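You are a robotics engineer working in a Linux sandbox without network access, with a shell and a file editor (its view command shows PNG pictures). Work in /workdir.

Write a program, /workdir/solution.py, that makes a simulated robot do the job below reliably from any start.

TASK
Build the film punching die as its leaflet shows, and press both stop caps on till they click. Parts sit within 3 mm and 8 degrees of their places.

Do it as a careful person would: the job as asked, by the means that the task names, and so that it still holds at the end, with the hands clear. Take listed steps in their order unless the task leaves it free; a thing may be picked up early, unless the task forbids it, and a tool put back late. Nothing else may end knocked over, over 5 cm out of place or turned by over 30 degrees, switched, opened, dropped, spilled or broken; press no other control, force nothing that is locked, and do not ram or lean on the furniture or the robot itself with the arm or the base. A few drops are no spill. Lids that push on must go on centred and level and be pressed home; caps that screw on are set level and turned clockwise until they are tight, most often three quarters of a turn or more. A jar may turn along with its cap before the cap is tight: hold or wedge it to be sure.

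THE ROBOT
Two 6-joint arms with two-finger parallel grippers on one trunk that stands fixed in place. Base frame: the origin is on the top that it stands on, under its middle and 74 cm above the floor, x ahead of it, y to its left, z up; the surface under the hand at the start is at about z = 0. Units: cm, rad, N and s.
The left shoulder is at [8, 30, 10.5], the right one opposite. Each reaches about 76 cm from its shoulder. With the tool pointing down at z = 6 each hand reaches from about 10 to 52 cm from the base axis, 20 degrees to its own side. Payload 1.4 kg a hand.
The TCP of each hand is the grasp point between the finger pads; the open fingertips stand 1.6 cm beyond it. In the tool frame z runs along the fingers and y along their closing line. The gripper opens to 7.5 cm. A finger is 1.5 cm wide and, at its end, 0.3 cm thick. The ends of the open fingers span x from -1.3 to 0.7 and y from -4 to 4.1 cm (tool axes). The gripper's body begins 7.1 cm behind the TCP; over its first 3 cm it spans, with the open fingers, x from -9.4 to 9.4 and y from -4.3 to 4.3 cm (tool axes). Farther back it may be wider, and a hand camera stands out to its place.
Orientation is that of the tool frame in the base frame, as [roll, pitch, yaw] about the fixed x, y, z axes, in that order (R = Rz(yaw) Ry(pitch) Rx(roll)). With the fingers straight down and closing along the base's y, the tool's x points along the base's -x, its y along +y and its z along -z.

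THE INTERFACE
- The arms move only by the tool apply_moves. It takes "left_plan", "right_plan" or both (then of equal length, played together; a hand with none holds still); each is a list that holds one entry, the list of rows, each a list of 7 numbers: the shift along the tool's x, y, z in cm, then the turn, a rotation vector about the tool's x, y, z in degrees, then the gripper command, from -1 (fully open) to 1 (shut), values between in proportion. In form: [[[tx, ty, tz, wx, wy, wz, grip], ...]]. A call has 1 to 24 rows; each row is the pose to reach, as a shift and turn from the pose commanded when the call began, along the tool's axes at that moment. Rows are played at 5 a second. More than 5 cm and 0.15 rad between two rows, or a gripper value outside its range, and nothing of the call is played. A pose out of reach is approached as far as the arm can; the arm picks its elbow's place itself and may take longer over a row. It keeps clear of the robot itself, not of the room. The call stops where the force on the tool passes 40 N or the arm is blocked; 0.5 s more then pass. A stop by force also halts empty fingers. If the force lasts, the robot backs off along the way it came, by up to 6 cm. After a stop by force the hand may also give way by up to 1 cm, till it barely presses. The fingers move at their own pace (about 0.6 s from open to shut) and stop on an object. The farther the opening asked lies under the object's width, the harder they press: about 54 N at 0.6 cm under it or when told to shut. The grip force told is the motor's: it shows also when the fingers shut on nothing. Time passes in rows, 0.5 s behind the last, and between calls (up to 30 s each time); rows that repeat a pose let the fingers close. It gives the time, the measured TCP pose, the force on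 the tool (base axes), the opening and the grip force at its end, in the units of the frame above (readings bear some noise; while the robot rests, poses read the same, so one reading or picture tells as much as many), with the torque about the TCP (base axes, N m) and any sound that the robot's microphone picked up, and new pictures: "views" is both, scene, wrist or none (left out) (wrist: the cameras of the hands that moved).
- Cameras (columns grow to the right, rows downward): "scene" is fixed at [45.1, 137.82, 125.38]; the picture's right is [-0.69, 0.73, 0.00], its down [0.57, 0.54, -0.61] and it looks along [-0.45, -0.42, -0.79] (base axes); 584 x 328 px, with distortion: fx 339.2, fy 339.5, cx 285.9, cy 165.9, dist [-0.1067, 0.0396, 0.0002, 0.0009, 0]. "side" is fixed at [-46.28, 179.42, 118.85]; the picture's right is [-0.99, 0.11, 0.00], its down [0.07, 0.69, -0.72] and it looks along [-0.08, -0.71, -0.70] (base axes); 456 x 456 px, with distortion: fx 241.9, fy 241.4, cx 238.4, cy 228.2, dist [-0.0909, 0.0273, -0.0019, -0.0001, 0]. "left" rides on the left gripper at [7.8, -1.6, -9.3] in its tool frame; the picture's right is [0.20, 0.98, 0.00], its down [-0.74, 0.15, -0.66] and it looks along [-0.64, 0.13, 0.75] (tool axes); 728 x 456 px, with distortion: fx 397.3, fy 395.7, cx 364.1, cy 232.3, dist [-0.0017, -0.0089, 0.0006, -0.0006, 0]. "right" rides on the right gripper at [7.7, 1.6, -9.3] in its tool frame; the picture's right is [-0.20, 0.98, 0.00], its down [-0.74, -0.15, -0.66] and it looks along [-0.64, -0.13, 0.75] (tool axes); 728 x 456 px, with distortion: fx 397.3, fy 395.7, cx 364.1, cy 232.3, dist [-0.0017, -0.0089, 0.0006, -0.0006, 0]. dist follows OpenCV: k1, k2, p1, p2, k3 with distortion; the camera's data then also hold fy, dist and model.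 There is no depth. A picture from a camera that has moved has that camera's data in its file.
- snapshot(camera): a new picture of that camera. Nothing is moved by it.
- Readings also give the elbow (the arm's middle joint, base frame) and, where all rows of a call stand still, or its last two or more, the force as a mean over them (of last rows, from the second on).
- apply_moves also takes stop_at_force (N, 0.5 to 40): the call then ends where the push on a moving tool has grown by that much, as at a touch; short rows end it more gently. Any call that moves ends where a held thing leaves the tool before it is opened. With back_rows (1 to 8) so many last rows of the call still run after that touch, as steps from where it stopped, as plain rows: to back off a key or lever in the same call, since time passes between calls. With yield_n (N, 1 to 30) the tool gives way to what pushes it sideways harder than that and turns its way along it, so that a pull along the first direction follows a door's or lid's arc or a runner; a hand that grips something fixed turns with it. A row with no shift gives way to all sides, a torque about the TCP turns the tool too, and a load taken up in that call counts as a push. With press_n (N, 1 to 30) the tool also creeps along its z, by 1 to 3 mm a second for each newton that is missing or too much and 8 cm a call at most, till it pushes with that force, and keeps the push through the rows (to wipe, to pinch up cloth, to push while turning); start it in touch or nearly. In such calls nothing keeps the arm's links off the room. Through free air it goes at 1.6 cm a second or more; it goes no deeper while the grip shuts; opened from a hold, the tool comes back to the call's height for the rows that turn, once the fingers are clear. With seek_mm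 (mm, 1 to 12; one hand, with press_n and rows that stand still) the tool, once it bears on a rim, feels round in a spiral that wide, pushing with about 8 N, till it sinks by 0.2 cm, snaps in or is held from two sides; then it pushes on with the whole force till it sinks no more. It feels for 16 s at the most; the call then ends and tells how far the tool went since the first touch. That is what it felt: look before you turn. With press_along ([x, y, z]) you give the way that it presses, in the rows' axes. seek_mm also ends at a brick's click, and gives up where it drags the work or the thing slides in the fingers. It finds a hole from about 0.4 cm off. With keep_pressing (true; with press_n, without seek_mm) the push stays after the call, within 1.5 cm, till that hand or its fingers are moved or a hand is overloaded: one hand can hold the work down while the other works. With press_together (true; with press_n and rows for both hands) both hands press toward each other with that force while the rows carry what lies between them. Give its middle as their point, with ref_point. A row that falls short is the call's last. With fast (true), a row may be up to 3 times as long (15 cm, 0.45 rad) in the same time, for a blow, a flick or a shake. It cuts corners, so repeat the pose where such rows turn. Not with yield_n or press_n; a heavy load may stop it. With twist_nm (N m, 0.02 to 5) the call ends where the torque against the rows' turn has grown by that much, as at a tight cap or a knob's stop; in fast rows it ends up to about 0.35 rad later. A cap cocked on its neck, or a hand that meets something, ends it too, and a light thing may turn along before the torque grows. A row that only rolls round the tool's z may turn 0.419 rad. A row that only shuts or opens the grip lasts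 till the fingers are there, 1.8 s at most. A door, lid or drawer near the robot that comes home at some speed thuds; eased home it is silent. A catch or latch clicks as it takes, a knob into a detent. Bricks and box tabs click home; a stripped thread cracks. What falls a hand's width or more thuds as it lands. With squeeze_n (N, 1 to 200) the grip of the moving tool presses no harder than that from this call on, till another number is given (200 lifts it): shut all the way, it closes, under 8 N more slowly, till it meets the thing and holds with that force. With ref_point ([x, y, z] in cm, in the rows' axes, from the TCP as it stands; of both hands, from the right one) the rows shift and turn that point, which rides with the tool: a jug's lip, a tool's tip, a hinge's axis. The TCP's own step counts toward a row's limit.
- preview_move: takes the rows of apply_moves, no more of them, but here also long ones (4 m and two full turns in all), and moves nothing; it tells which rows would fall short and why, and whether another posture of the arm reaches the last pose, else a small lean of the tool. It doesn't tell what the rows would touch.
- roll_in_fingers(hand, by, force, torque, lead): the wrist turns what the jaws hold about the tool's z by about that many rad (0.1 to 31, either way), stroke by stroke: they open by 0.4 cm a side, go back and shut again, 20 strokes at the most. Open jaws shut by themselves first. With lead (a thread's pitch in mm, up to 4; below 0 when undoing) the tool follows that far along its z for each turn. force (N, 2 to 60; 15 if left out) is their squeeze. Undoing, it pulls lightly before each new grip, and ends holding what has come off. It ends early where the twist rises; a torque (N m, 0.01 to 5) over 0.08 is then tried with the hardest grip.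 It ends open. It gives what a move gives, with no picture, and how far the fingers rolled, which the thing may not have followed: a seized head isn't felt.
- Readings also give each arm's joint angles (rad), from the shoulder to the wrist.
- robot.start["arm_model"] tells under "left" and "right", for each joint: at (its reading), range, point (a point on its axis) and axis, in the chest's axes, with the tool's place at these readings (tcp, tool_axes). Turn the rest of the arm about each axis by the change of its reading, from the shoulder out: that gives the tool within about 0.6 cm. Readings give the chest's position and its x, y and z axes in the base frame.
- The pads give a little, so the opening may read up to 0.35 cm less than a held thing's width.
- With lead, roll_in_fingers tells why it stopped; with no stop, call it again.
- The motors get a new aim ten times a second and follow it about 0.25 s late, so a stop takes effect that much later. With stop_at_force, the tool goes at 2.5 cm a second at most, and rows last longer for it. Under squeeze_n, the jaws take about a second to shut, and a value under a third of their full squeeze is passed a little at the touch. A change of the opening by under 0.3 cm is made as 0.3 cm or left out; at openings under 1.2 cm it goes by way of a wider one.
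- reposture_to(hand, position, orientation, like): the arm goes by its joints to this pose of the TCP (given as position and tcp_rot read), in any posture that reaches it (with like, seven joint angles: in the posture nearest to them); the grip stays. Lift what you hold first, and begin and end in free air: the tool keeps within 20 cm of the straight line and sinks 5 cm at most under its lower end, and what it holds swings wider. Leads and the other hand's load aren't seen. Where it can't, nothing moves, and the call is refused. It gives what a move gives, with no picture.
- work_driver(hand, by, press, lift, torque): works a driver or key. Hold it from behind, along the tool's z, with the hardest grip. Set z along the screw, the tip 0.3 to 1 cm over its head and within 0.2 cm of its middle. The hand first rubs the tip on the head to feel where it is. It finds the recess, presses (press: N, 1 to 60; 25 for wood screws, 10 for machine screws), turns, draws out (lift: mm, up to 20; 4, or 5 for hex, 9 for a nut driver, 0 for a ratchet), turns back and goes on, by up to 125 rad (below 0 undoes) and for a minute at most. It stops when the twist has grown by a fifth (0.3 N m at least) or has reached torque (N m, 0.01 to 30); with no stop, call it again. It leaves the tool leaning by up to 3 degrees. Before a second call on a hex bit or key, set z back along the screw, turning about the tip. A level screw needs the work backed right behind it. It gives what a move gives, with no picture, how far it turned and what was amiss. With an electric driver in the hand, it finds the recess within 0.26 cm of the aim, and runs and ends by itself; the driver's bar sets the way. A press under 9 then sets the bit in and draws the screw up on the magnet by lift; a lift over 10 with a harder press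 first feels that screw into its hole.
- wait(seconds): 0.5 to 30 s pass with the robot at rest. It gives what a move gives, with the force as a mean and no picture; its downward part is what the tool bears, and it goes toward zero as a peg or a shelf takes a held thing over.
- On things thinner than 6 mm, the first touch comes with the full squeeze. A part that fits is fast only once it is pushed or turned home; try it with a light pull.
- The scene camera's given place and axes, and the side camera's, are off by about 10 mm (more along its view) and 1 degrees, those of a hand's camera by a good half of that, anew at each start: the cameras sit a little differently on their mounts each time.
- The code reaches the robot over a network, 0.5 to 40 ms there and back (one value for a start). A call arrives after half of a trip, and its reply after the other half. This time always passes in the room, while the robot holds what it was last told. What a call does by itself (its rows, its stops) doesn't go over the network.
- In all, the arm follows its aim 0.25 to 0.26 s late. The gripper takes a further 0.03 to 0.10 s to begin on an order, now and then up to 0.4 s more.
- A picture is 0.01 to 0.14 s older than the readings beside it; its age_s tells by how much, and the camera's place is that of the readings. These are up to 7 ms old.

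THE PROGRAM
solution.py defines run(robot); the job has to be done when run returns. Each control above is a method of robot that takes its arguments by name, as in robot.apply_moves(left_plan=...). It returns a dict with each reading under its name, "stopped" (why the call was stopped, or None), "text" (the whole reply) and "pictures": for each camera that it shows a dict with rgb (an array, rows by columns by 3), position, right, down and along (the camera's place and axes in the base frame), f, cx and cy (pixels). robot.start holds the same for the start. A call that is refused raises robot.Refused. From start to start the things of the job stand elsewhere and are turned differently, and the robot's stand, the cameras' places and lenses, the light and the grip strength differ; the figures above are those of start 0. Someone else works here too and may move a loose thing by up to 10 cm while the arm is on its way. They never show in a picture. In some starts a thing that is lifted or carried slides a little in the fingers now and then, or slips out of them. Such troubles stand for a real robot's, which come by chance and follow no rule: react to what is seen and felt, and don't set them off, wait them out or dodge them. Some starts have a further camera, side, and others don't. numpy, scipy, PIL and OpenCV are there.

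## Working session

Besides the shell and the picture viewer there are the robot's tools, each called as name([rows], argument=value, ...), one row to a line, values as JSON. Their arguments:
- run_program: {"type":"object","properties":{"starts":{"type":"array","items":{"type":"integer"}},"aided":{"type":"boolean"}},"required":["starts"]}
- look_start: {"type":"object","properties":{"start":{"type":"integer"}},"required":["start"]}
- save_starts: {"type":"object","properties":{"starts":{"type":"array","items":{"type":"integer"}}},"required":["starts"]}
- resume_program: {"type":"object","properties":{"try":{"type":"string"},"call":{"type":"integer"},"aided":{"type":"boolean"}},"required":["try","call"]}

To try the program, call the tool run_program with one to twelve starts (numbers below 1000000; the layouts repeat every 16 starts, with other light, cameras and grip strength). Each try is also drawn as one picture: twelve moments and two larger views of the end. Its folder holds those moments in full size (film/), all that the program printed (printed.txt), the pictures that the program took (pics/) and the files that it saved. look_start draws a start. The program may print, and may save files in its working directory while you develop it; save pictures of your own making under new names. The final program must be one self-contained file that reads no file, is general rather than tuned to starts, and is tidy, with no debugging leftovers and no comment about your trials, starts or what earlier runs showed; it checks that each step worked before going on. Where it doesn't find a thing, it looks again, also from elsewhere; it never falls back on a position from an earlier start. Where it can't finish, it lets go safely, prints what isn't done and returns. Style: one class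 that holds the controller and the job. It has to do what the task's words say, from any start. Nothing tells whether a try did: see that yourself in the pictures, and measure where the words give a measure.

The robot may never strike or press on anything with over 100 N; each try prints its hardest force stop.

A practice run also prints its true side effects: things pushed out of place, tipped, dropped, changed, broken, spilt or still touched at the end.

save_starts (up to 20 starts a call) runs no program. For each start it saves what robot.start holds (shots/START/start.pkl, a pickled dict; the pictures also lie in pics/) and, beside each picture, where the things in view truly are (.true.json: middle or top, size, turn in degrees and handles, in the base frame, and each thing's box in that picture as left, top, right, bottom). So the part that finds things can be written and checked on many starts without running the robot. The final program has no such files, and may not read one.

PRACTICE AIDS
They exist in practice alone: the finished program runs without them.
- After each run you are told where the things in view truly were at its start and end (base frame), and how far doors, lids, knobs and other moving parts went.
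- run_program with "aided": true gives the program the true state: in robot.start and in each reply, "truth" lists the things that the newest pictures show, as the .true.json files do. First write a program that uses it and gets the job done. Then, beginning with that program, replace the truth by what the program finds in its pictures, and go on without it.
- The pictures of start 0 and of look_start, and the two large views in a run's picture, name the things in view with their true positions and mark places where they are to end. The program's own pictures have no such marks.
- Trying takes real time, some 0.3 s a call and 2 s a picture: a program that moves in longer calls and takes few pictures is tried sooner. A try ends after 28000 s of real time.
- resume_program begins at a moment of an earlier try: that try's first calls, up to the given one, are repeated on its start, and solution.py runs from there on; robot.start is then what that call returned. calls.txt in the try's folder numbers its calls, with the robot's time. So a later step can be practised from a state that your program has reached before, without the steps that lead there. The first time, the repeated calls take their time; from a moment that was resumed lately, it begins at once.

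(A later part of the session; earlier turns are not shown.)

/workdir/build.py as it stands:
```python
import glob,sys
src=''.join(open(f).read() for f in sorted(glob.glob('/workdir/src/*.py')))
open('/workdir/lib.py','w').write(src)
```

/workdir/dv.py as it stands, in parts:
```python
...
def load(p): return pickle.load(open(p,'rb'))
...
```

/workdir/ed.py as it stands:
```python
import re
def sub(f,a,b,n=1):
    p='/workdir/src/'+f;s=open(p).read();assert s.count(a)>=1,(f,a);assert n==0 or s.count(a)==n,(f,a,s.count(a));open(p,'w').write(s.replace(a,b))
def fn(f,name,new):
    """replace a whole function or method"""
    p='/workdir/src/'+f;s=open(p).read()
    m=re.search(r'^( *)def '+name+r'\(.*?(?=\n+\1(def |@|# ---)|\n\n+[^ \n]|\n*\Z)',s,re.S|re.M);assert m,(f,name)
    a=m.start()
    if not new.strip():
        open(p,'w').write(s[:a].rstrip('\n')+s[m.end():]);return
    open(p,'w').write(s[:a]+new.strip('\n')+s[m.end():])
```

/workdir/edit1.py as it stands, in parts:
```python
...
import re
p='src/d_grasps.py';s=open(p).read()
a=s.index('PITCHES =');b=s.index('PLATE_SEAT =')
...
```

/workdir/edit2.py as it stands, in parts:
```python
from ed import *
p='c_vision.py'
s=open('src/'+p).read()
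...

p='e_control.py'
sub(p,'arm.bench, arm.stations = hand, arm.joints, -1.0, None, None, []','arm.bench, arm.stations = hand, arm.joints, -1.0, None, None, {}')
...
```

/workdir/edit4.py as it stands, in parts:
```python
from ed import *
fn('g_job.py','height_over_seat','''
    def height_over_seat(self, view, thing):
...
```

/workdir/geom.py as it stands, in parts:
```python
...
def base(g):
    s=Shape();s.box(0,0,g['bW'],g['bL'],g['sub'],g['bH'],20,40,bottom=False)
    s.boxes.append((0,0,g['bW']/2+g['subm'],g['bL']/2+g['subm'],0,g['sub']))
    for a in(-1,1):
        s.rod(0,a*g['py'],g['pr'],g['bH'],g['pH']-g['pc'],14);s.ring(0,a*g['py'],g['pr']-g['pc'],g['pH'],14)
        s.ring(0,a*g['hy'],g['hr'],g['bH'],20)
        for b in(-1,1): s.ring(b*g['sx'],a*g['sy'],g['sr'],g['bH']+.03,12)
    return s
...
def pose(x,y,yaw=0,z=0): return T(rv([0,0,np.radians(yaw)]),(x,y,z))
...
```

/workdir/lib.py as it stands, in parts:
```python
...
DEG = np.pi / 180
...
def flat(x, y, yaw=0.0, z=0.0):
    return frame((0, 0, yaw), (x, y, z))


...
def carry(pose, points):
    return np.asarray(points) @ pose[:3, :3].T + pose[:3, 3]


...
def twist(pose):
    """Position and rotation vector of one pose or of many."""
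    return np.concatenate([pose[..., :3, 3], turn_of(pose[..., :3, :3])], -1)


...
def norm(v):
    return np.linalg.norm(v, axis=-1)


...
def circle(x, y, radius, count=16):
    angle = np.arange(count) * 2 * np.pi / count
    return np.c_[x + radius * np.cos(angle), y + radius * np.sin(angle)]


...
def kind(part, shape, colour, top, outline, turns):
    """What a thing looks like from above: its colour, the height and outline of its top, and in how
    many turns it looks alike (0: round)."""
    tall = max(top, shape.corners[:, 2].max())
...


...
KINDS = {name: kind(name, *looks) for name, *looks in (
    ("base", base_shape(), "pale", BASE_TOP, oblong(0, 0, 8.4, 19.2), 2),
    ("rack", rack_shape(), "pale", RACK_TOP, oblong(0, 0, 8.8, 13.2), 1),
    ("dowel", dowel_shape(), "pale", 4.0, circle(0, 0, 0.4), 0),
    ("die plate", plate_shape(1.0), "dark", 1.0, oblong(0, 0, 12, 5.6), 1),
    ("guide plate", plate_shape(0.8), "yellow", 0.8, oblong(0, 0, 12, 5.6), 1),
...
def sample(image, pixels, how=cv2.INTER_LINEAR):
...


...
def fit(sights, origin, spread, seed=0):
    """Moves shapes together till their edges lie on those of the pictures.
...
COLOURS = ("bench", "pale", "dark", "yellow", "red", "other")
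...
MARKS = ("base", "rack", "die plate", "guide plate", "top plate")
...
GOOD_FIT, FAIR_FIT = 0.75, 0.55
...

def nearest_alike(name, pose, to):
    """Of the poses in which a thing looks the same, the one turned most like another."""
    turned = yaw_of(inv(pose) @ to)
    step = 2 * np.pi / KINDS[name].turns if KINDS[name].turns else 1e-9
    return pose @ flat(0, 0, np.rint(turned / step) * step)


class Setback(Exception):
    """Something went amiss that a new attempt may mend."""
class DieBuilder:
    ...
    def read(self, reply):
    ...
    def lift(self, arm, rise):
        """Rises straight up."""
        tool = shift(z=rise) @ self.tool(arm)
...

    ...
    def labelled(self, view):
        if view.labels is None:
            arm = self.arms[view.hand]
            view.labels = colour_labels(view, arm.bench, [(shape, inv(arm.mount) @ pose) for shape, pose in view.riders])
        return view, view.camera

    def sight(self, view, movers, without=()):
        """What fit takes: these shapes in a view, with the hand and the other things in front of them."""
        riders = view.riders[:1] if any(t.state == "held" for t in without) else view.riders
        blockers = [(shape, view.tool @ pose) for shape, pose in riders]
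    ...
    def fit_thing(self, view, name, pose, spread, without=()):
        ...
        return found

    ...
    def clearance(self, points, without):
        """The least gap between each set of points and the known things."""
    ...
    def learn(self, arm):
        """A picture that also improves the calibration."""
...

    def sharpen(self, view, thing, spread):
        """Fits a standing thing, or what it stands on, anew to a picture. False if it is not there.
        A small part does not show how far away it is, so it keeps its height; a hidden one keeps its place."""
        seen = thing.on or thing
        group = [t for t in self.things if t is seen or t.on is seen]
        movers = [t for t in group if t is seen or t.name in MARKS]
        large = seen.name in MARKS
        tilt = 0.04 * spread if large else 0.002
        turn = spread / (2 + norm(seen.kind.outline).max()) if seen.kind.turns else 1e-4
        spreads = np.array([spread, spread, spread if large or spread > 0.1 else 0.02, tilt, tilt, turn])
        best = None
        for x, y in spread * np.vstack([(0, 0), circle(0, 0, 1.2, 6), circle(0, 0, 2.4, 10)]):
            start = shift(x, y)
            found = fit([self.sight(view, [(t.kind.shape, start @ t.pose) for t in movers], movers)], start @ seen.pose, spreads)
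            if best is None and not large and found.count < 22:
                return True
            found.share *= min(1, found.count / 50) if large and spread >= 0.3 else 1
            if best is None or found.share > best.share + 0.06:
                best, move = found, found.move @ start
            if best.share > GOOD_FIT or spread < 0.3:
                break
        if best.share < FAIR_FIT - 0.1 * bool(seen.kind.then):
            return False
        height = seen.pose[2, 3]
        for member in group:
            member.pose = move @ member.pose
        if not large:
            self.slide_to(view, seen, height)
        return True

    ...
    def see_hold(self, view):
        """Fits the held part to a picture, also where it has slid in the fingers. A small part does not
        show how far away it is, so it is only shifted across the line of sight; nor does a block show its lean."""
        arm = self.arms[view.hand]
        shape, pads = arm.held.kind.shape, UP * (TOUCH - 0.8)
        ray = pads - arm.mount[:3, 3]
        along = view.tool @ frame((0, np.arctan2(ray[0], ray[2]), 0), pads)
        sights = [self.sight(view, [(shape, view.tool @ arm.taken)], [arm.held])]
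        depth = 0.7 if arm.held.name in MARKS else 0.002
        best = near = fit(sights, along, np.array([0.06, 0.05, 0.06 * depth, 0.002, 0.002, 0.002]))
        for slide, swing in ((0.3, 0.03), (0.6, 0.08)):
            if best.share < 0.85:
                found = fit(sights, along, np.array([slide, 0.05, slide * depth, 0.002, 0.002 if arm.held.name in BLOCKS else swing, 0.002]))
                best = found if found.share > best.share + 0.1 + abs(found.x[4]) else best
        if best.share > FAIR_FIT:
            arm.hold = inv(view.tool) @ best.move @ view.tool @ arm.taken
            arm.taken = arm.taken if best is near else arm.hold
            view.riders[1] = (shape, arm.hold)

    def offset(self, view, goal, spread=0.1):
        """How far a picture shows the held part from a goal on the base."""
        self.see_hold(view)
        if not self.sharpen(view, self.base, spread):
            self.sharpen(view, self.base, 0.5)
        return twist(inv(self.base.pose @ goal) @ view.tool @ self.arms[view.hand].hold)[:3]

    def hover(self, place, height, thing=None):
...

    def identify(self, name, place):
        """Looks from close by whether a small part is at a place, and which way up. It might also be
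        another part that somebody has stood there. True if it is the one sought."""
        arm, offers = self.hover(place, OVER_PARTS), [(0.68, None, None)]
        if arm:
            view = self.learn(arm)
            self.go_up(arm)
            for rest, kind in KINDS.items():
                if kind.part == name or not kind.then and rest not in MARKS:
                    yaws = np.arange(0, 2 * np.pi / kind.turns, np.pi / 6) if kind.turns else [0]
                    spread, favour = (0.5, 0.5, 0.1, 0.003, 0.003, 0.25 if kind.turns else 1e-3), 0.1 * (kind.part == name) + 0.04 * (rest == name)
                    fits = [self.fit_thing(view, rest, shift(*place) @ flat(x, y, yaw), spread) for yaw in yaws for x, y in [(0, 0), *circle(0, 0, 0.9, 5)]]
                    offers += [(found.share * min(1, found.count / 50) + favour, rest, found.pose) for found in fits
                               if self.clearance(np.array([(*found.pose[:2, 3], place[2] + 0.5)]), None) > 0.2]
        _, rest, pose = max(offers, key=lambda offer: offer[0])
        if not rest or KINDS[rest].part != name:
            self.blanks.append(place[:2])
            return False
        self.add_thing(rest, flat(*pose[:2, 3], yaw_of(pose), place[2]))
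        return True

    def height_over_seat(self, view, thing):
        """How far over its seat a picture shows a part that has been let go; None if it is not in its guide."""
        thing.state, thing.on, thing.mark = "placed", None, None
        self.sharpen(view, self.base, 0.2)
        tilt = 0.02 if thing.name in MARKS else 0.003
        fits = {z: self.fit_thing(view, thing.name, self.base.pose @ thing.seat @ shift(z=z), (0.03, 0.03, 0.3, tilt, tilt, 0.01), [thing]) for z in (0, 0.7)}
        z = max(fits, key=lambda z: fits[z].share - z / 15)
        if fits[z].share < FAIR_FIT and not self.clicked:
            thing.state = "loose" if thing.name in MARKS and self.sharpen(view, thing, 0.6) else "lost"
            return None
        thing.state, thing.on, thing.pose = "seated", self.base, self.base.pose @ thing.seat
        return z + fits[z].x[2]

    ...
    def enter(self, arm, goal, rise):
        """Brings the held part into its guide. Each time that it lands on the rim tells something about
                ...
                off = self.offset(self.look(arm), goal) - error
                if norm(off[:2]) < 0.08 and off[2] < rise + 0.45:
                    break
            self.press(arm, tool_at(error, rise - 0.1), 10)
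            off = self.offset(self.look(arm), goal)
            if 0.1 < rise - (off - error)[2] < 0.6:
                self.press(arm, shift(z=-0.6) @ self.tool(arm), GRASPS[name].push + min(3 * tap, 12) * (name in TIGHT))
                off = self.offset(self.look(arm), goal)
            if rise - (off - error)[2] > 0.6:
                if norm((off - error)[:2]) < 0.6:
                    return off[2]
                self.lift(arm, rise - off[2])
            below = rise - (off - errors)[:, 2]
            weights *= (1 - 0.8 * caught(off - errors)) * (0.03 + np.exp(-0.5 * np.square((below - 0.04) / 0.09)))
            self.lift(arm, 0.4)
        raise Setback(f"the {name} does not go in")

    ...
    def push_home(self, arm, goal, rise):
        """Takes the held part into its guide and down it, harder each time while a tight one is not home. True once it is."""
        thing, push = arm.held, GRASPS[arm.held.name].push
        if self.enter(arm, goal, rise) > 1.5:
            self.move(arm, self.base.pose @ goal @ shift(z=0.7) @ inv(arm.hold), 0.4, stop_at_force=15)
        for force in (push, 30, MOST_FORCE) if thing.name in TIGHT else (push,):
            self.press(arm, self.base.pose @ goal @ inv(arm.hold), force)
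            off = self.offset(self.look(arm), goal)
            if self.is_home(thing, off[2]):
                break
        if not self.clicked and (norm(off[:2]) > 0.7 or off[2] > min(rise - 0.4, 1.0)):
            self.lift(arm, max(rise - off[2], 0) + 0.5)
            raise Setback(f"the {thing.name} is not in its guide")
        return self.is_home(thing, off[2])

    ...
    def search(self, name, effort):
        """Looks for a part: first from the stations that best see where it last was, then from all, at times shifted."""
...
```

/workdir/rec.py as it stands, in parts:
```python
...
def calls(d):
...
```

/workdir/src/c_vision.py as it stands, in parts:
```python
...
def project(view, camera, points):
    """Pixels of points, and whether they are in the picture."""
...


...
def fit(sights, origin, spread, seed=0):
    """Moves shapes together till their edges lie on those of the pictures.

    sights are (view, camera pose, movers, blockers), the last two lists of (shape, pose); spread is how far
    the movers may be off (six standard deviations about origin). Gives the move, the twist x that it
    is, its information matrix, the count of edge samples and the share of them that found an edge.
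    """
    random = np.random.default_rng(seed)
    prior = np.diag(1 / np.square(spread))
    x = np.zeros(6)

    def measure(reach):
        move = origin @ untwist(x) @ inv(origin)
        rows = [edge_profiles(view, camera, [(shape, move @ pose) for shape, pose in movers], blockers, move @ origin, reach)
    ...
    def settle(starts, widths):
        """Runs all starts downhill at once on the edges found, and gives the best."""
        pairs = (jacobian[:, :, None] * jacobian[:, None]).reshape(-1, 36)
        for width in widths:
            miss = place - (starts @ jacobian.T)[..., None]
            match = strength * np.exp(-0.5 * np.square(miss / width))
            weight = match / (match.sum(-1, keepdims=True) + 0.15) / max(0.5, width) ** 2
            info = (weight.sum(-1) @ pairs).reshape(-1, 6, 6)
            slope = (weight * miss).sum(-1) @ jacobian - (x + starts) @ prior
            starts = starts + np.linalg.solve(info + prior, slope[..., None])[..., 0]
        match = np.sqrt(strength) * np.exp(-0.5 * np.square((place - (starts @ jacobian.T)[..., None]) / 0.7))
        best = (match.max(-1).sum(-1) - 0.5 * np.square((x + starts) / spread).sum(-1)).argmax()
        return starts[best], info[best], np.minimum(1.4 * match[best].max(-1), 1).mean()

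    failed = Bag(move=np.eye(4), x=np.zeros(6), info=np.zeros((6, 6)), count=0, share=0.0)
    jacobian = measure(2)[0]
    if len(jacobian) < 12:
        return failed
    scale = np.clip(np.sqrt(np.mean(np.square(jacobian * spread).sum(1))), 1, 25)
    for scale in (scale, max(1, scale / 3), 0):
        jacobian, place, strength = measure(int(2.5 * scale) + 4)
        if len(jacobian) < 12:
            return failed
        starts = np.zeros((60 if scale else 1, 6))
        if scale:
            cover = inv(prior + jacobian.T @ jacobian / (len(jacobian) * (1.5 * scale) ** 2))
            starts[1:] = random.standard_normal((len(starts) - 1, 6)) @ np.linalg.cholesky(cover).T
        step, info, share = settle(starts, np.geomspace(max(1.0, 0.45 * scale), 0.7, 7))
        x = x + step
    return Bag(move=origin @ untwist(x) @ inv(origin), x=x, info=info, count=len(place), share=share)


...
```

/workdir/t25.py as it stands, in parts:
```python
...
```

View /workdir/v/a.png

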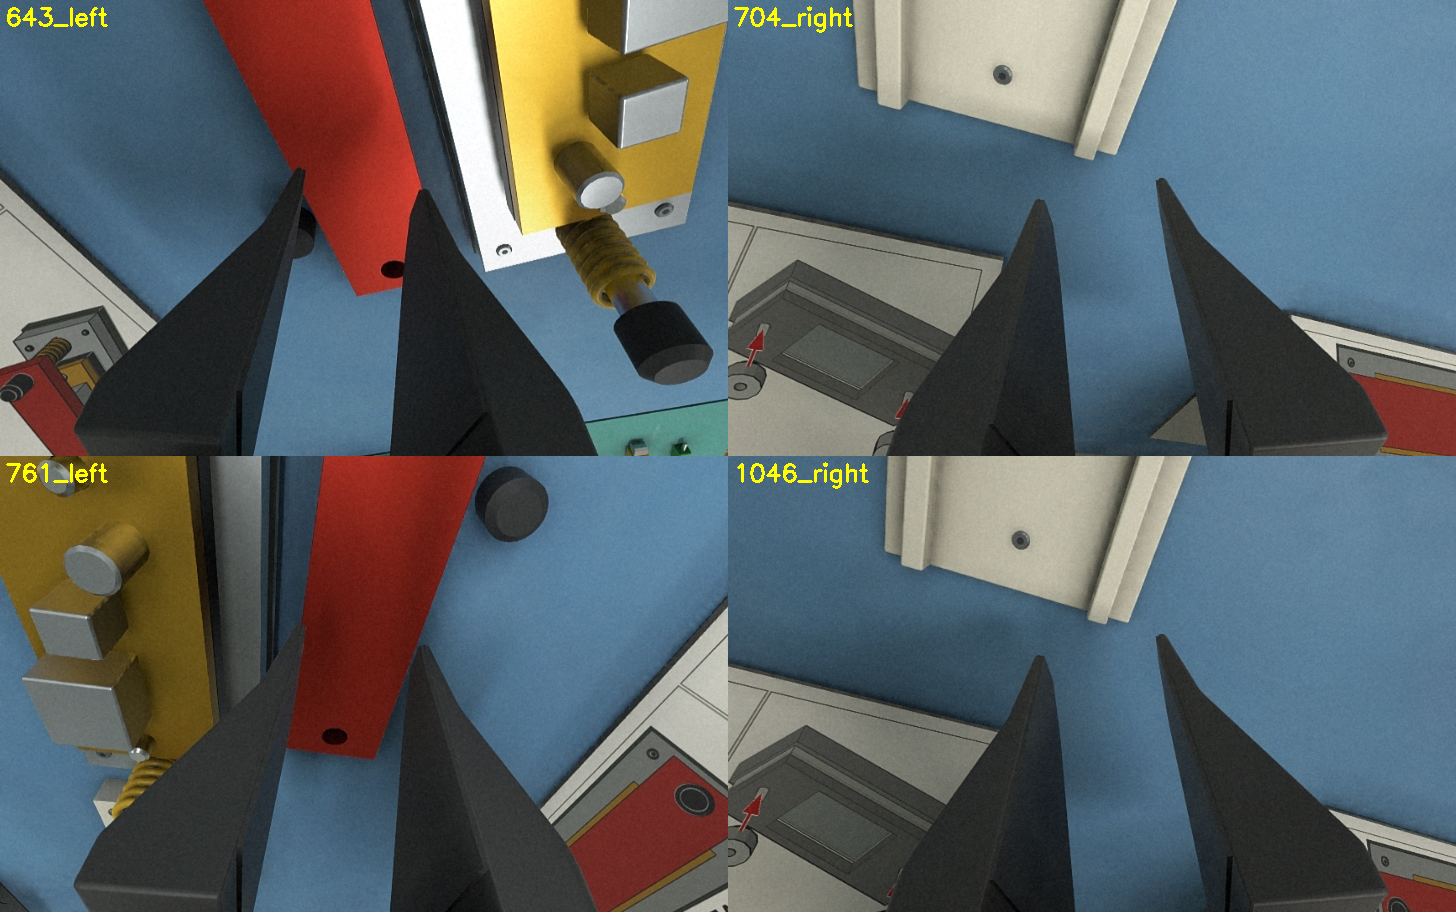

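```bash
cd /workdir; cp -r src src_old8; python3 - <<'E'
from ed import *
sub('c_vision.py','''        return starts[best], info[best], np.minimum(1.4 * match[best].max(-1), 1).mean()
''','''        return starts[best], info[best], match[best].max(-1)
''')
sub('c_vision.py','''        step, info, share = settle(''','''        step, info, matches = settle(''')
sub('c_vision.py','''count=len(place), share=share)''','''count=len(place),
               share=np.minimum(1.4 * matches, 1).mean(), clear=np.mean(matches > 0.7))''')
sub('c_vision.py','''count=0, share=0.0)''','''count=0, share=0.0, clear=0.0)''')
sub('c_vision.py','''is, its information matrix, the count of edge samples and the share of them that found an edge.''','''is, its information matrix, the count of edge samples, the share of them that found an edge, and the
    share that found a clear one, which grain does not give.''')
E
python3 build.py; cat > t33.py <<'E'
import sys,re,pickle,glob,os; from lib import *; import lib
from rec import *
np.set_printoptions(precision=2,suppress=True,linewidth=200)
def colours(B,view,kind,pose):
    px,seen=project(view,view.camera,carry(pose,kind.shape.corners))
    m=cv2.fillConvexPoly(np.zeros(view.rgb.shape[:2],'u1'),cv2.convexHull(np.rint(px).astype(np.int32)),1)
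    L=B.labelled(view)[0].labels[m>0];L=L[L>0]
    return np.bincount(L,minlength=7)[1:]/max(len(L),1)
for d in sys.argv[1:]:
    tasks=[];step=None;lines=[re.match(r'\[(\d+)\] +(.*)',l) for l in open(d+'/log.txt')]
    lines=[(int(m[1]),m[2]) for m in lines if m]
    for i,(n,t) in enumerate(lines):
        if t.startswith('CHECKPOINT'): step=t.split()[1]
        m=re.match(r'PLAN (.*?) \[(.*?)\]',t)
        if m and m[1] not in MARKS and m[1]!='dowel':
            nx=next((u for _,u in lines[i+1:] if u.startswith(('PICKED','SETBACK'))),'')
            tasks.append(('after',n,step,m[1],np.array(m[2].split(),float),None,nx[:40]))
        m=re.match(r'IDENTIFIED \[(.*?)\] (.*?) \[(.*?)\] (-?\d+) ?(.*)',t)
        if m and m[2] in KINDS: tasks.append(('before',n,step,m[2],np.array(m[3].split(),float),(float(m[4])*DEG,float(m[1].split()[2])),m[5][:40]))
    last=None;snap=None;out=[]
    def do(task,snap):
        how,n,step,name,xy,yaw,note=task
        B=pickle.load(open(f'{d}/ck_{step}.pkl','rb'))[1]
        for t in B.things: t.kind=KINDS[t.name]
        for a in B.arms.values(): a.held=None
        B.read(snap[1]);B.robot=Bag(snapshot=lambda camera:snap[0][2]);arm=B.arms[snap[0][1]['camera']]
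        v=B.learn(arm);K=KINDS[name]
        for t in B.things:
            if t.kind.part==K.part and t.state=='loose': t.state='lost'
        if yaw is None:
            if K.then: return
            yaws=np.arange(0,2*np.pi/K.turns,.5) if K.turns else [0];z=0
        else: yaws=[yaw[0]];z=yaw[1]
        f=max((B.fit_thing(v,name,flat(xy[0]+x,xy[1]+y,w,z),(.4,.4,.1,.003,.003,.25 if K.turns else 1e-3)) for w in yaws for x,y in[(0,0),*circle(0,0,.7,4)]),key=lambda f:f.share*min(1,f.count/50))
        print(os.path.basename(d),n,how,name,'share %.2f clear %.2f n %d'%(f.share,f.clear,f.count),colours(B,v,K,f.pose),note,flush=True)
    for i,c in enumerate(calls(d)):
        if i==0: continue
        if c[0]=='apply_moves' and isinstance(c[2],dict): last=c[2]
        if c[0]=='snapshot':
            snap=(c,last)
            while tasks and tasks[0][0]=='after' and tasks[0][1]<i: do(tasks.pop(0),snap)
        while tasks and tasks[0][0]=='before' and tasks[0][1]<=i: do(tasks.pop(0),snap)
        if not tasks: break
E
(python3 t33.py runs/033_start232 runs/028_start0 runs/028_start1 runs/030_start208 runs/031_start217 runs/031_start218 runs/033_start225 runs/033_start227 runs/033_start228 runs/033_start229 > o0.txt 2>&1 &
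python3 t33.py runs/028_start2 runs/028_start3 runs/031_start230 runs/031_start219 runs/031_start221 runs/033_start23[13-8] > o1.txt 2>&1; wait); sleep 20; cat o0.txt o1.txt | grep before | cut -c1-140; cat o0.txt o1.txt | grep after | awk '{print}' | sort -k4,4 | python3 -c "
import sys,re,collections
D=collections.defaultdict(list)
for l in sys.stdin:
    m=re.search(r'after (.*) share (\S+) clear (\S+)',l);D[m[1]].append((float(m[3]),l.strip()[:120]))
for k,v in D.items():
    v.sort();print(k,len(v));[print('  ',x[1]) for x in v[:4]]
"; grep -A3 Traceback o0.txt o1.txt
```

```text
033_start232 594 before lying cap share 0.68 clear 0.50 n 90 [0.   0.   0.01 0.   0.99 0.  ] TRUE [39.6, 5.9, 0.9] yaw -34.0 tilt 0
033_start232 652 before lying cap share 0.56 clear 0.30 n 89 [0.11 0.86 0.03 0.   0.   0.  ] TRUE [39.6, 5.9, 0.9] yaw -34.0 tilt 0
033_start232 708 before lying cap share 0.58 clear 0.39 n 57 [0.   0.   0.02 0.   0.98 0.  ] TRUE [39.6, 5.9, 0.9] yaw -34.0 tilt 0
033_start232 986 before lying cap share 0.70 clear 0.50 n 90 [0.1  0.89 0.01 0.   0.   0.  ] 
028_start0 149 before lying dowel share 0.82 clear 0.62 n 77 [0.21 0.74 0.04 0.   0.   0.  ] TRUE [18.7, 42.5, 0.4] yaw -109.0 tilt 9
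028_start0 212 before lying dowel share 0.79 clear 0.36 n 72 [0.29 0.71 0.01 0.   0.   0.  ] TRUE [20.8, 61.1, 0.4] yaw -121.0 tilt 9
028_start0 253 before dowel share 0.75 clear 0.48 n 77 [0.77 0.1  0.12 0.   0.   0.  ] TRUE [21.3, 60.5, 2.0] yaw -89.0 tilt 0
028_start0 436 before pilot punch share 0.81 clear 0.56 n 71 [0.43 0.56 0.01 0.   0.   0.  ] TRUE [28.2, 28.4, 1.7] yaw -94.0 tilt 0
028_start1 106 before lying dowel share 0.84 clear 0.43 n 74 [0.   0.88 0.12 0.   0.   0.  ] TRUE [27.1, 8.6, 2.6] yaw -126.0 tilt 90
028_start1 149 before dowel share 0.63 clear 0.41 n 78 [0.78 0.11 0.11 0.   0.   0.  ] TRUE [19.3, -1.6, 2.0] yaw 22.0 tilt 0
028_start1 438 before lying square punch share 0.93 clear 0.81 n 108 [0.22 0.34 0.44 0.   0.   0.  ] TRUE [21.8, 3.1, 0.8] yaw 111.0 tilt 90
028_start1 470 before lying square punch share 0.96 clear 0.88 n 113 [0.3  0.42 0.27 0.   0.   0.  ] TRUE [21.8, 3.1, 0.8] yaw 111.0 tilt 90
028_start1 506 before lying square punch share 0.91 clear 0.74 n 100 [0.31 0.5  0.2  0.   0.   0.  ] TRUE [21.8, 3.1, 0.8] yaw 111.0 tilt 90
030_start208 651 before lying spring share 0.72 clear 0.56 n 85 [0.   0.05 0.02 0.93 0.   0.  ] TRUE [17.0, 21.6, 1.0] yaw -16.0 tilt 90
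030_start208 687 before spring share 0.83 clear 0.68 n 85 [0.   0.02 0.02 0.96 0.   0.  ] TRUE [25.7, 56.8, 1.9] yaw 126.0 tilt 0
030_start208 788 before lying spring share 0.79 clear 0.53 n 70 [0.   0.05 0.05 0.9  0.   0.  ] TRUE [17.8, 4.8, 1.0] yaw 9.0 tilt 90
030_start208 859 before spring share 0.85 clear 0.56 n 82 [0.   0.01 0.03 0.96 0.   0.  ] TRUE [19.5, 58.7, 1.9] yaw 97.0 tilt 0
031_start218 544 before cap share 0.93 clear 0.80 n 66 [0.01 0.   0.99 0.   0.   0.  ] TRUE [36.1, 17.6, 0.9] yaw -129.0 tilt 0
028_start2 142 before lying dowel share 0.69 clear 0.42 n 77 [0.   0.72 0.28 0.   0.   0.  ] TRUE [25.5, 31.9, 2.6] yaw -130.0 tilt 9
028_start2 179 before dowel share 0.58 clear 0.31 n 77 [0.78 0.12 0.09 0.   0.   0.  ] TRUE [27.7, 54.7, 2.0] yaw 50.0 tilt 0
028_start3 118 before dowel share 0.75 clear 0.61 n 77 [0.7  0.15 0.15 0.   0.   0.  ] TRUE [21.4, 7.8, 2.0] yaw -90.0 tilt 0
028_start3 359 before lying pilot punch share 0.62 clear 0.24 n 122 [0.33 0.64 0.03 0.   0.   0.  ] TRUE [19.7, 9.0, 0.7] yaw 36.0 tilt 90
031_start230 353 before window punch share 0.94 clear 0.74 n 94 [0.36 0.48 0.17 0.   0.   0.  ] TRUE [7.2, -8.1, 1.7] yaw 47.0 tilt 0
031_start230 783 before lying cap share 0.63 clear 0.58 n 90 [0.38 0.62 0.   0.   0.   0.  ] TRUE [27.5, 12.7, 8.3] yaw 74.0 tilt 0
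031_start230 829 before upturned cap share 0.70 clear 0.43 n 54 [0.   0.   0.11 0.87 0.01 0.  ] TRUE [27.5, 12.7, 8.3] yaw 74.0 tilt 0
031_start219 493 before spring share 0.85 clear 0.68 n 84 [0.   0.03 0.01 0.96 0.   0.  ] TRUE [19.9, 4.0, 1.9] yaw -10.0 tilt 0
031_start221 486 before spring share 0.92 clear 0.79 n 85 [0.   0.02 0.03 0.95 0.   0.  ] TRUE [45.3, 6.6, 1.9] yaw 33.0 tilt 0
cap 41
   031_start218 478 after cap share 0.05 clear 0.00 n 66 [1. 0. 0. 0. 0. 0.] SETBACK the cap is not where it was seen
   033_start232 513 after cap share 0.32 clear 0.12 n 66 [0.33 0.   0.08 0.   0.59 0.  ] SETBACK the cap is not where it wa
   033_start227 602 after cap share 0.75 clear 0.53 n 66 [0.01 0.   0.99 0.   0.   0.  ] PICKED width 1.87 hold (-0.08 -0.0
   033_start234 520 after cap share 0.82 clear 0.59 n 66 [0.04 0.   0.96 0.   0.   0.  ] PICKED width 1.91 hold (0.07 -0.00
pilot punch 24
   028_start3 323 after pilot punch share 0.06 clear 0.00 n 72 [1. 0. 0. 0. 0. 0.] SETBACK the pilot punch is not where it
   028_start2 659 after pilot punch share 0.64 clear 0.36 n 67 [0.41 0.59 0.   0.   0.   0.  ] PICKED width 1.14 hold (0.06
   028_start3 278 after pilot punch share 0.76 clear 0.40 n 68 [0.31 0.66 0.03 0.   0.   0.  ] PICKED width 1.13 hold (-0.0
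   033_start227 229 after pilot punch share 0.72 clear 0.46 n 67 [0.31 0.65 0.04 0.   0.   0.  ] PICKED width 1.16 hold (0.
spring 42
   031_start219 469 after spring share 0.01 clear 0.01 n 80 [1. 0. 0. 0. 0. 0.] SETBACK the spring is not where it was s
   031_start221 419 after spring share 0.01 clear 0.01 n 77 [1. 0. 0. 0. 0. 0.] SETBACK the spring is not where it was s
   033_start231 396 after spring share 0.74 clear 0.45 n 85 [0.   0.02 0.03 0.95 0.   0.  ] PICKED width 2.05 hold (0.14 0.
   031_start217 402 after spring share 0.81 clear 0.54 n 84 [0.   0.04 0.01 0.95 0.   0.  ] PICKED width 2.01 hold (0.04 -0
square punch 31
   033_start231 284 after square punch share 0.82 clear 0.37 n 68 [0.69 0.31 0.   0.   0.   0.  ] PICKED width 1.40 hold (0
   033_start233 265 after square punch share 0.81 clear 0.40 n 67 [0.42 0.05 0.53 0.   0.   0.  ] PICKED width 1.43 hold (0
   031_start217 272 after square punch share 0.81 clear 0.52 n 67 [0.45 0.05 0.5  0.   0.   0.  ] PICKED width 1.41 hold (-
   033_start227 277 after square punch share 0.75 clear 0.52 n 66 [0.46 0.14 0.4  0.   0.   0.  ] PICKED width 1.39 hold (-
window punch 21
   031_start230 330 after window punch share 0.07 clear 0.00 n 125 [1. 0. 0. 0. 0. 0.] SETBACK the window punch is not wher
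   031_start217 355 after window punch share 0.85 clear 0.53 n 124 [0.31 0.63 0.05 0.   0.   0.  ] PICKED width 2.55 hold (
   033_start233 346 after window punch share 0.87 clear 0.65 n 124 [0.29 0.64 0.07 0.   0.   0.  ] PICKED width 2.55 hold (
   031_start219 367 after window punch share 0.91 clear 0.67 n 124 [0.3  0.56 0.14 0.   0.   0.  ] PICKED width 2.55 hold (
```

```bash
cd /workdir; cp src_old8/c_vision.py src/c_vision.py; W=150 ./lg 033_start229 | awk '/STEP 1 /{f=1} /STEP 2/{f=0} f'; python3 t25.py 033_start229 136-152 | cut -c1-170
```

```text
[77] STEP 1 dowel t=142 real 204
[79] PLAN dowel [24.21 17.55] left cost 2.3 pitch 0.00 grasp 0 56 
[91] PICKED width 0.65 hold (-0.01 0.00 -0.11|0.0 -0.2 0.0)
[95]   offset [ 0.3  -0.53  2.38] hold (0.23 -0.02 0.10|0.0 1.3 0.0) TRUE [27.6, 35.3, 4.8] yaw 15.0 tilt 1
[99]   offset [-0.06  0.04  1.98] hold (0.23 -0.02 0.09|0.0 1.3 -0.0) TRUE [27.3, 35.8, 4.4] yaw 15.0 tilt 2
[103]   offset [0.14 0.09 1.74] hold (0.23 -0.02 0.10|0.0 1.3 -0.0) TRUE [27.5, 35.9, 4.2] yaw 15.0 tilt 1
[107]   offset [0.13 0.08 1.74] hold (0.23 -0.02 0.10|0.0 1.3 -0.0) TRUE [27.5, 35.8, 4.2] yaw 15.0 tilt 1
[110]   press 10 dz 0.44 F [-3.  -1.9 -0.6]
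[111]   offset [-0.28 -0.17  1.75] hold (0.23 -0.02 0.10|-0.0 1.3 0.0) TRUE [27.1, 35.6, 4.2] yaw 15.0 tilt 1
[116]   offset [-0.08 -0.01  2.12] hold (0.23 -0.02 0.09|-0.0 1.3 -0.0) TRUE [27.3, 35.8, 4.6] yaw 15.0 tilt 2
[120]   offset [ 0.16 -0.09  1.73] hold (0.23 -0.02 0.10|-0.0 1.3 0.0) TRUE [27.5, 35.7, 4.2] yaw 15.0 tilt 2
[124]   offset [ 0.07 -0.26  1.97] hold (0.23 -0.03 0.10|0.1 1.3 -0.0) TRUE [27.4, 35.5, 4.4] yaw 14.0 tilt 1
[126]   press 10 dz 0.25 F [-0.5 -0.7  0.2]
[127]   offset [-0.28 -0.39  1.75] hold (0.23 -0.01 0.10|-0.1 1.3 0.0) TRUE [27.1, 35.4, 4.2] yaw 14.0 tilt 1
[132]   offset [ 0.12 -0.03  2.41] hold (0.23 -0.02 0.09|0.0 1.2 -0.0) TRUE [27.5, 35.7, 4.9] yaw 15.0 tilt 2
[136]   offset [ 0.08 -0.12  2.  ] hold (0.23 -0.02 0.10|0.0 1.3 -0.0) TRUE [27.4, 35.7, 4.5] yaw 15.0 tilt 2
[138]   press 10 dz -0.35 F [ 0.9 -0.8  0.1]
[139]   offset [ 0.2  -0.34  1.29] hold (0.23 -0.03 0.10|0.0 1.3 -0.0) TRUE [27.5, 35.4, 3.8] yaw 15.0 tilt 1
[141]   press 26 dz -0.36 F [-2.7 -0.7  0.8]
[142]   offset [ 0.2  -0.34  0.33] hold (0.23 -0.02 0.09|0.0 1.3 -0.0) TRUE [27.5, 35.5, 2.8] yaw 15.0 tilt 2
[142] ENTERED
[143]   press 20 dz 0.34 F [-1.2 -0.1 -0.5]
[144]   offset [ 0.2  -0.34  0.33] hold (0.23 -0.03 0.09|0.0 1.3 -0.0) TRUE [27.5, 35.5, 2.8] yaw 15.0 tilt 2
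[145]   press 30 dz 0.22 F [-3.5  1.6  3.7]
[146]   offset [ 0.19 -0.33  0.28] hold (0.18 -0.02 0.06|0.0 1.3 -0.0) TRUE [27.5, 35.5, 2.8] yaw 15.0 tilt 2
[147]    >> stopped in row 11 (left hand): the force on the tool passed its limit at 45 N (the readings are from after the stop)
[148]    >> stopped in row 10 (left hand): the force on the tool passed its limit at 47 N (the readings are from after the stop)
[148]   press 39 dz -0.48 F [-1.2 -0.1  2.4]
[149]   offset [ 0.28 -0.47 -0.49] hold (0.19 -0.06 0.07|0.0 1.3 -0.0) TRUE [27.5, 35.5, 2.8] yaw 14.0 tilt 2
[153] HEIGHT dowel -0.05 TRUE [27.5, 35.5, 2.8] yaw 14.0 tilt 2
137 21 [ 0.15 -0.03  3.86  0.07  0.06  0.07  1.  ] {'stop_at_force': 10} -> [27.56 35.4   5.54] [ 3.13  0.03 -1.3 ] [-0.8 -1.   0.1] t 206.6 w 0.65
       stopped in row 10 (left hand): the force on the tool changed by as much as was asked; the commanded pose now lies on the row's line, as far along as the tool got
138 17 [-0.03  0.02  3.19 -0.44 -0.34  0.18  1.  ] {'stop_at_force': 10} -> [27.56 35.47  5.51] [ 3.13  0.03 -1.3 ] [ 0.9 -0.8  0.1] t 208.4 w 0.65
       stopped in row 6 (left hand): the force on the tool changed by as much as was asked; the commanded pose now lies on the row's line, as far along as the tool got
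140 23 [ 0.23  0.06  8.13 -0.11  0.02  0.    1.  ] {'stop_at_force': 26} -> [27.54 35.42  4.56] [ 3.14  0.03 -1.3 ] [-2.7  0.8 -0.3] t 211.5 w 0.65
       stopped in row 12 (left hand): the force on the tool changed by as much as was asked; the commanded pose now lies on the row's line, as far along as the tool got
141 23 [ 0.18  0.05  7.18 -0.29  0.13 -0.28  1.  ] {'stop_at_force': 26} -> [27.51 35.43  4.55] [ 3.14  0.02 -1.3 ] [-2.7 -0.7  0.8] t 214.0 w 0.65
       stopped in row 10 (left hand): the force on the tool changed by as much as was asked; the commanded pose now lies on the row's line, as far along as the tool got
143 23 [-0.18  0.14  6.35 -1.03 -0.68  0.11  1.  ] {'stop_at_force': 20} -> [27.52 35.42  4.56] [ 3.14  0.03 -1.3 ] [-1.2 -0.1 -0.5] t 216.4 w 0.65
       stopped in row 8 (left hand): the force on the tool changed by as much as was asked; the commanded pose now lies on the row's line, as far along as the tool got
145 23 [-0.09  0.19  8.85 -0.98 -0.65  0.13  1.  ] {'stop_at_force': 30} -> [27.56 35.41  4.46] [ 3.13  0.02 -1.3 ] [-3.5  1.6  3.7] t 219.2 w 0.65
       stopped in row 11 (left hand): the force on the tool changed by as much as was asked; the commanded pose now lies on the row's line, as far along as the tool got
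147 23 [-0.05  0.16 11.06 -0.53 -0.87 -0.07  1.  ] {'stop_at_force': 39} -> [27.51 35.29  3.69] [ 3.14  0.01 -1.3 ] [-1.4 -0.2  2.4] t 222.2 w 0.68
       stopped in row 11 (left hand): the force on the tool passed its limit at 45 N (the readings are from after the stop); the commanded pose is now the measured one
148 23 [-0.32  0.19 10.29 -1.11 -1.67 -0.13  1.  ] {'stop_at_force': 39} -> [27.47 35.31  3.7 ] [-3.14 -0.   -1.31] [-1.2 -0.1  2.4] t 224.6 w 0.68
       stopped in row 10 (left hand): the force on the tool passed its limit at 47 N (the readings are from after the stop); the commanded pose is now the measured one
150 4 [ 0.   0.   0.   0.   0.  -0.   0.6] {} -> [27.68 35.38  3.71] [-3.13  0.   -1.3 ] [-1.2 -0.2  3.8] t 226.2 w 1.48
151 8 [-0.01 -0.26 -3.17  0.43 -0.23 -0.11  0.6 ] {} -> [27.56 35.28  6.18] [ 3.13 -0.01 -1.3 ] [-0.9  0.2 -1. ] t 228.3 w 1.48
152 2 [-0.07 -0.16 -0.29  1.41 -0.29 -0.    0.6 ] {} -> [27.75 35.45  6.66] [-3.12  0.   -1.3 ] [1.2 1.1 0.2] t 229.3 w 1.48
```

```bash
cd /workdir; cat runs/0[23]*/log.txt | grep -o "heard.*" | sort | uniq -c; for f in runs/03*/log.txt; do awk -v f=$f '/STEP/{s=$3} /heard/{if(s<10)print f,s,$0}' $f; done | head; cat ed.py build.py stub.py; cat e3.py
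```

```text
      2 heard: pop
    120 heard: snap
     70 heard: thud
      3 heard: thud, thud
runs/030_start208/log.txt 7 [629]    >> heard: thud
runs/031_start216/log.txt 3 [177]    >> heard: thud
runs/031_start221/log.txt 2 [159]    >> heard: thud
runs/032_start216/log.txt 3 [225]    >> heard: thud
import re
def sub(f,a,b,n=1):
    p='/workdir/src/'+f;s=open(p).read();assert s.count(a)>=1,(f,a);assert n==0 or s.count(a)==n,(f,a,s.count(a));open(p,'w').write(s.replace(a,b))
def fn(f,name,new):
    """replace a whole function or method"""
    p='/workdir/src/'+f;s=open(p).read()
    m=re.search(r'^( *)def '+name+r'\(.*?(?=\n+\1(def |@|# ---)|\n\n+[^ \n]|\n*\Z)',s,re.S|re.M);assert m,(f,name)
    a=m.start()
    if not new.strip():
        open(p,'w').write(s[:a].rstrip('\n')+s[m.end():]);return
    open(p,'w').write(s[:a]+new.strip('\n')+s[m.end():])
import glob,sys
src=''.join(open(f).read() for f in sorted(glob.glob('/workdir/src/*.py')))
open('/workdir/lib.py','w').write(src)
import sys; sys.path.insert(0,'/workdir')
from dbg import *
def run(robot):
    go(robot,most=7)
"""recovery test: lets chosen parts go in mid swing"""
from dbg import *
import dbg
def run(robot,steps=None,ck=None,first=0,last=12):
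    start=int(os.getcwd().split('start')[-1].split('_')[0]);rnd=np.random.default_rng(start)
    todo=set(steps if steps is not None else [[0,4,7,10],[1,5,8,11],[0,6,7,11],[1,4,5,6]][start%4])
    seat=DieBuilder.seat
    def w(s,plan,st,rise):
        k=[i for i,x in enumerate(STEPS) if x[1] is st][0];A=plan.arm
        if k in todo:
            todo.discard(k);s.regard(plan);s.make_way(A)
            travel,over,_,_=s.way_down(A,s.base.pose@st@inv(A.hold),rise+1.2)
            path=(s.swing(A,A.aim,travel)+s.swing(A,travel,over,.7))[:24];n=rnd.integers(1,max(2,int(len(path)*.6)));path=path[:n+3]
            rows=s.rows(A,path,1.)
            for r in rows[A.hand+'_plan'][0][n:]: r[6]=grip_for(A.width+1.5)
            log('DROP',A.held.name,'at',true_tool(A,path[-2])[:3,3]);A.is_down=True
            s.read(s.robot.apply_moves(**rows,views='none'));A.aim=A.joints;s.open_to(A,0)
        return seat(s,plan,st,rise)
    DieBuilder.seat=w
    go(robot,ck,first,most=14)
```

```bash
cd /workdir; python3 - <<'E'
from ed import *
sub('d_grasps.py','XX','XX',0) if 0 else None
sub('e_control.py','''def nearest_alike(''','''def least_fit(thing):
    """The share of its edges that a picture has to show. The long sides of a plate also fit where it is shifted lengthwise."""
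    return {"top plate": 0.8, "guide plate": 0.7, "die plate": 0.62}.get(thing.name, FAIR_FIT - 0.1 * bool(thing.kind.then))


def nearest_alike(''')
sub('g_job.py','''            if best.share > GOOD_FIT or spread < 0.3:
                break
        if best.share < FAIR_FIT - 0.1 * bool(seen.kind.then):''','''            if best.share > max(GOOD_FIT, least_fit(seen) + 0.1) or spread < 0.3:
                break
        if best.share < least_fit(seen):''')
sub('g_job.py','''        """Fits the held part to a picture, also where it has slid in the fingers. A small part does not
        show how far away it is, so it is only shifted across the line of sight; nor does a block show its lean."""''',
'''        """Fits the held part to a picture, also where it has slid in the fingers; False if it does not fit. A small part
        does not show how far away it is, so it is only shifted across the line of sight; nor does a block show its lean."""''')
sub('g_job.py','''        if best.share > FAIR_FIT:
            arm.hold = inv(view.tool) @ best.move @ view.tool @ arm.taken
            arm.taken = arm.taken if best is near else arm.hold
            view.riders[1] = (shape, arm.hold)
''','''        if best.share < max(least_fit(arm.held), FAIR_FIT):
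            return False
        arm.hold = inv(view.tool) @ best.move @ view.tool @ arm.taken
        arm.taken = arm.taken if best is near else arm.hold
        view.riders[1] = (shape, arm.hold)
        return True
''')
sub('g_job.py','''        self.see_hold(view)
        if not self.sharpen(view, self.base, spread):
            self.sharpen(view, self.base, 0.5)
        return twist(inv(self.base.pose @ goal) @ view.tool @ self.arms[view.hand].hold)[:3]
''','''        arm = self.arms[view.hand]
        if not self.see_hold(view) and arm.held.name in MARKS:
            raise Setback(f"the {arm.held.name} has shifted in the fingers")
        if not self.sharpen(view, self.base, spread):
            self.sharpen(view, self.base, 0.5)
        return twist(inv(self.base.pose @ goal) @ view.tool @ arm.hold)[:3]
''')
sub('g_job.py','''    def identify(self''','''    def has_colour(self, view, kind, pose):
        """Whether a view shows a part's colour at a pose. Steel may mirror any."""
        inner = carry(pose, (kind.shape.corners + kind.shape.corners.mean(0)) / 2)
        labels = sample(self.labelled(view)[0].labels, project(view, view.camera, inner)[0][None], cv2.INTER_NEAREST)
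        return kind.colour == "pale" or np.sum(labels == COLOURS.index(kind.colour) + 1) > 0.4 * np.sum(labels > 0)

    def identify(self''')
sub('g_job.py','''if self.clearance(np.array([(*found.pose[:2, 3], place[2] + 0.5)]), None) > 0.2]''','''if self.has_colour(view, kind, found.pose) and self.clearance(np.array([(*found.pose[:2, 3], place[2] + 0.5)]), None) > 0.2]''')
sub('g_job.py','''        if fits[z].share < FAIR_FIT and not self.clicked:''','''        if fits[z].share < least_fit(thing) and not self.clicked:''')
sub('g_job.py','''            if rise - (off - error)[2] > 0.6:
                if norm((off - error)[:2]) < 0.6:
                    return off[2]
                self.lift(arm, rise - off[2])
''','''            sunk = rise - (off - error)[2] > 0.6
            if self.clicked or sunk and norm((off - error)[:2]) < 0.6:
                return off[2]
            if sunk:
                self.lift(arm, rise - off[2])
''')
sub('g_job.py','''        if self.enter(arm, goal, rise) > 1.5:''','''        if self.enter(arm, goal, rise) > 1.5 and not self.clicked:''')
E
python3 build.py; sed -n 1,60p src/b_shapes.py; python3 -c "
import lib
for k,K in lib.KINDS.items(): print(k,len(K.shape.corners),end='; ')"
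```

```text
# ---------------------------------------------------------------- shapes
# A shape has sharp edges (sample points and directions), rods (cylinders along z of the rods' frame, whose
# outline depends on the eye) and convex solids (half-spaces) that hide things and stand in the way.

def new_shape():
    return Bag(points=np.zeros((0, 3)), ways=np.zeros((0, 3)), rods=[], rod_frame=np.eye(4), solids=[], corners=np.zeros((0, 3)))


def moved(shape, pose):
    return Bag(points=carry(pose, shape.points), ways=shape.ways @ pose[:3, :3].T, rods=shape.rods, rod_frame=pose @ shape.rod_frame,
               solids=[planes @ inv(pose) for planes in shape.solids], corners=carry(pose, shape.corners))


def add_line(shape, a, b, gap=0.3):
    a, b = np.array(a, float), np.array(b, float)
    count = max(3, int(norm(b - a) / gap))
    along = np.arange(1, count + 1)[:, None] / (count + 1)
    shape.points = np.vstack([shape.points, a + along * (b - a)])
    shape.ways = np.vstack([shape.ways, np.tile(unit(b - a), (count, 1))])


def oblong(x, y, length, width):
    return np.array([(x + a * length / 2, y + b * width / 2) for a, b in ((-1, -1), (1, -1), (1, 1), (-1, 1))])


def circle(x, y, radius, count=16):
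    angle = np.arange(count) * 2 * np.pi / count
    return np.c_[x + radius * np.cos(angle), y + radius * np.sin(angle)]


def add_outline(shape, outline, z, gap=0.25):
    for a, b in zip(outline, np.roll(outline, -1, 0)):
        add_line(shape, (*a, z), (*b, z), gap)


def add_ring(shape, x, y, radius, z, count=16):
    ring = circle(0, 0, 1, count)
    shape.points = np.vstack([shape.points, np.c_[ring * radius + (x, y), np.full(count, z)]])
    shape.ways = np.vstack([shape.ways, np.c_[-ring[:, 1], ring[:, 0], np.zeros(count)]])


def add_solid(shape, corners):
    shape.solids.append(np.unique(ConvexHull(corners).equations.round(6), axis=0))
    shape.corners = np.vstack([shape.corners, corners])


def add_prism(shape, outline, low, high):
    add_solid(shape, np.array([(x, y, z) for x, y in outline for z in (low, high)]))


def add_block(shape, outline, low, high, gap, foot_gap=None):
    add_prism(shape, outline, low, high)
    add_outline(shape, outline, high, gap)
    if foot_gap:
        add_outline(shape, outline, low, foot_gap)


def add_rod(shape, x, y, radius, low, high, gap=0.2):
base 80; rack 8; dowel 32; die plate 8; guide plate 8; pilot punch 64; square punch 16; window punch 16; spring 32; top plate 8; cap 64; lying dowel 32; lying spring 32; lying cap 64; lying pilot punch 64; lying square punch 16; lying window punch 16; edgewise window punch 16; upturned cap 64; upturned pilot punch 64; upturned square punch 16; upturned window punch 16; 
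```

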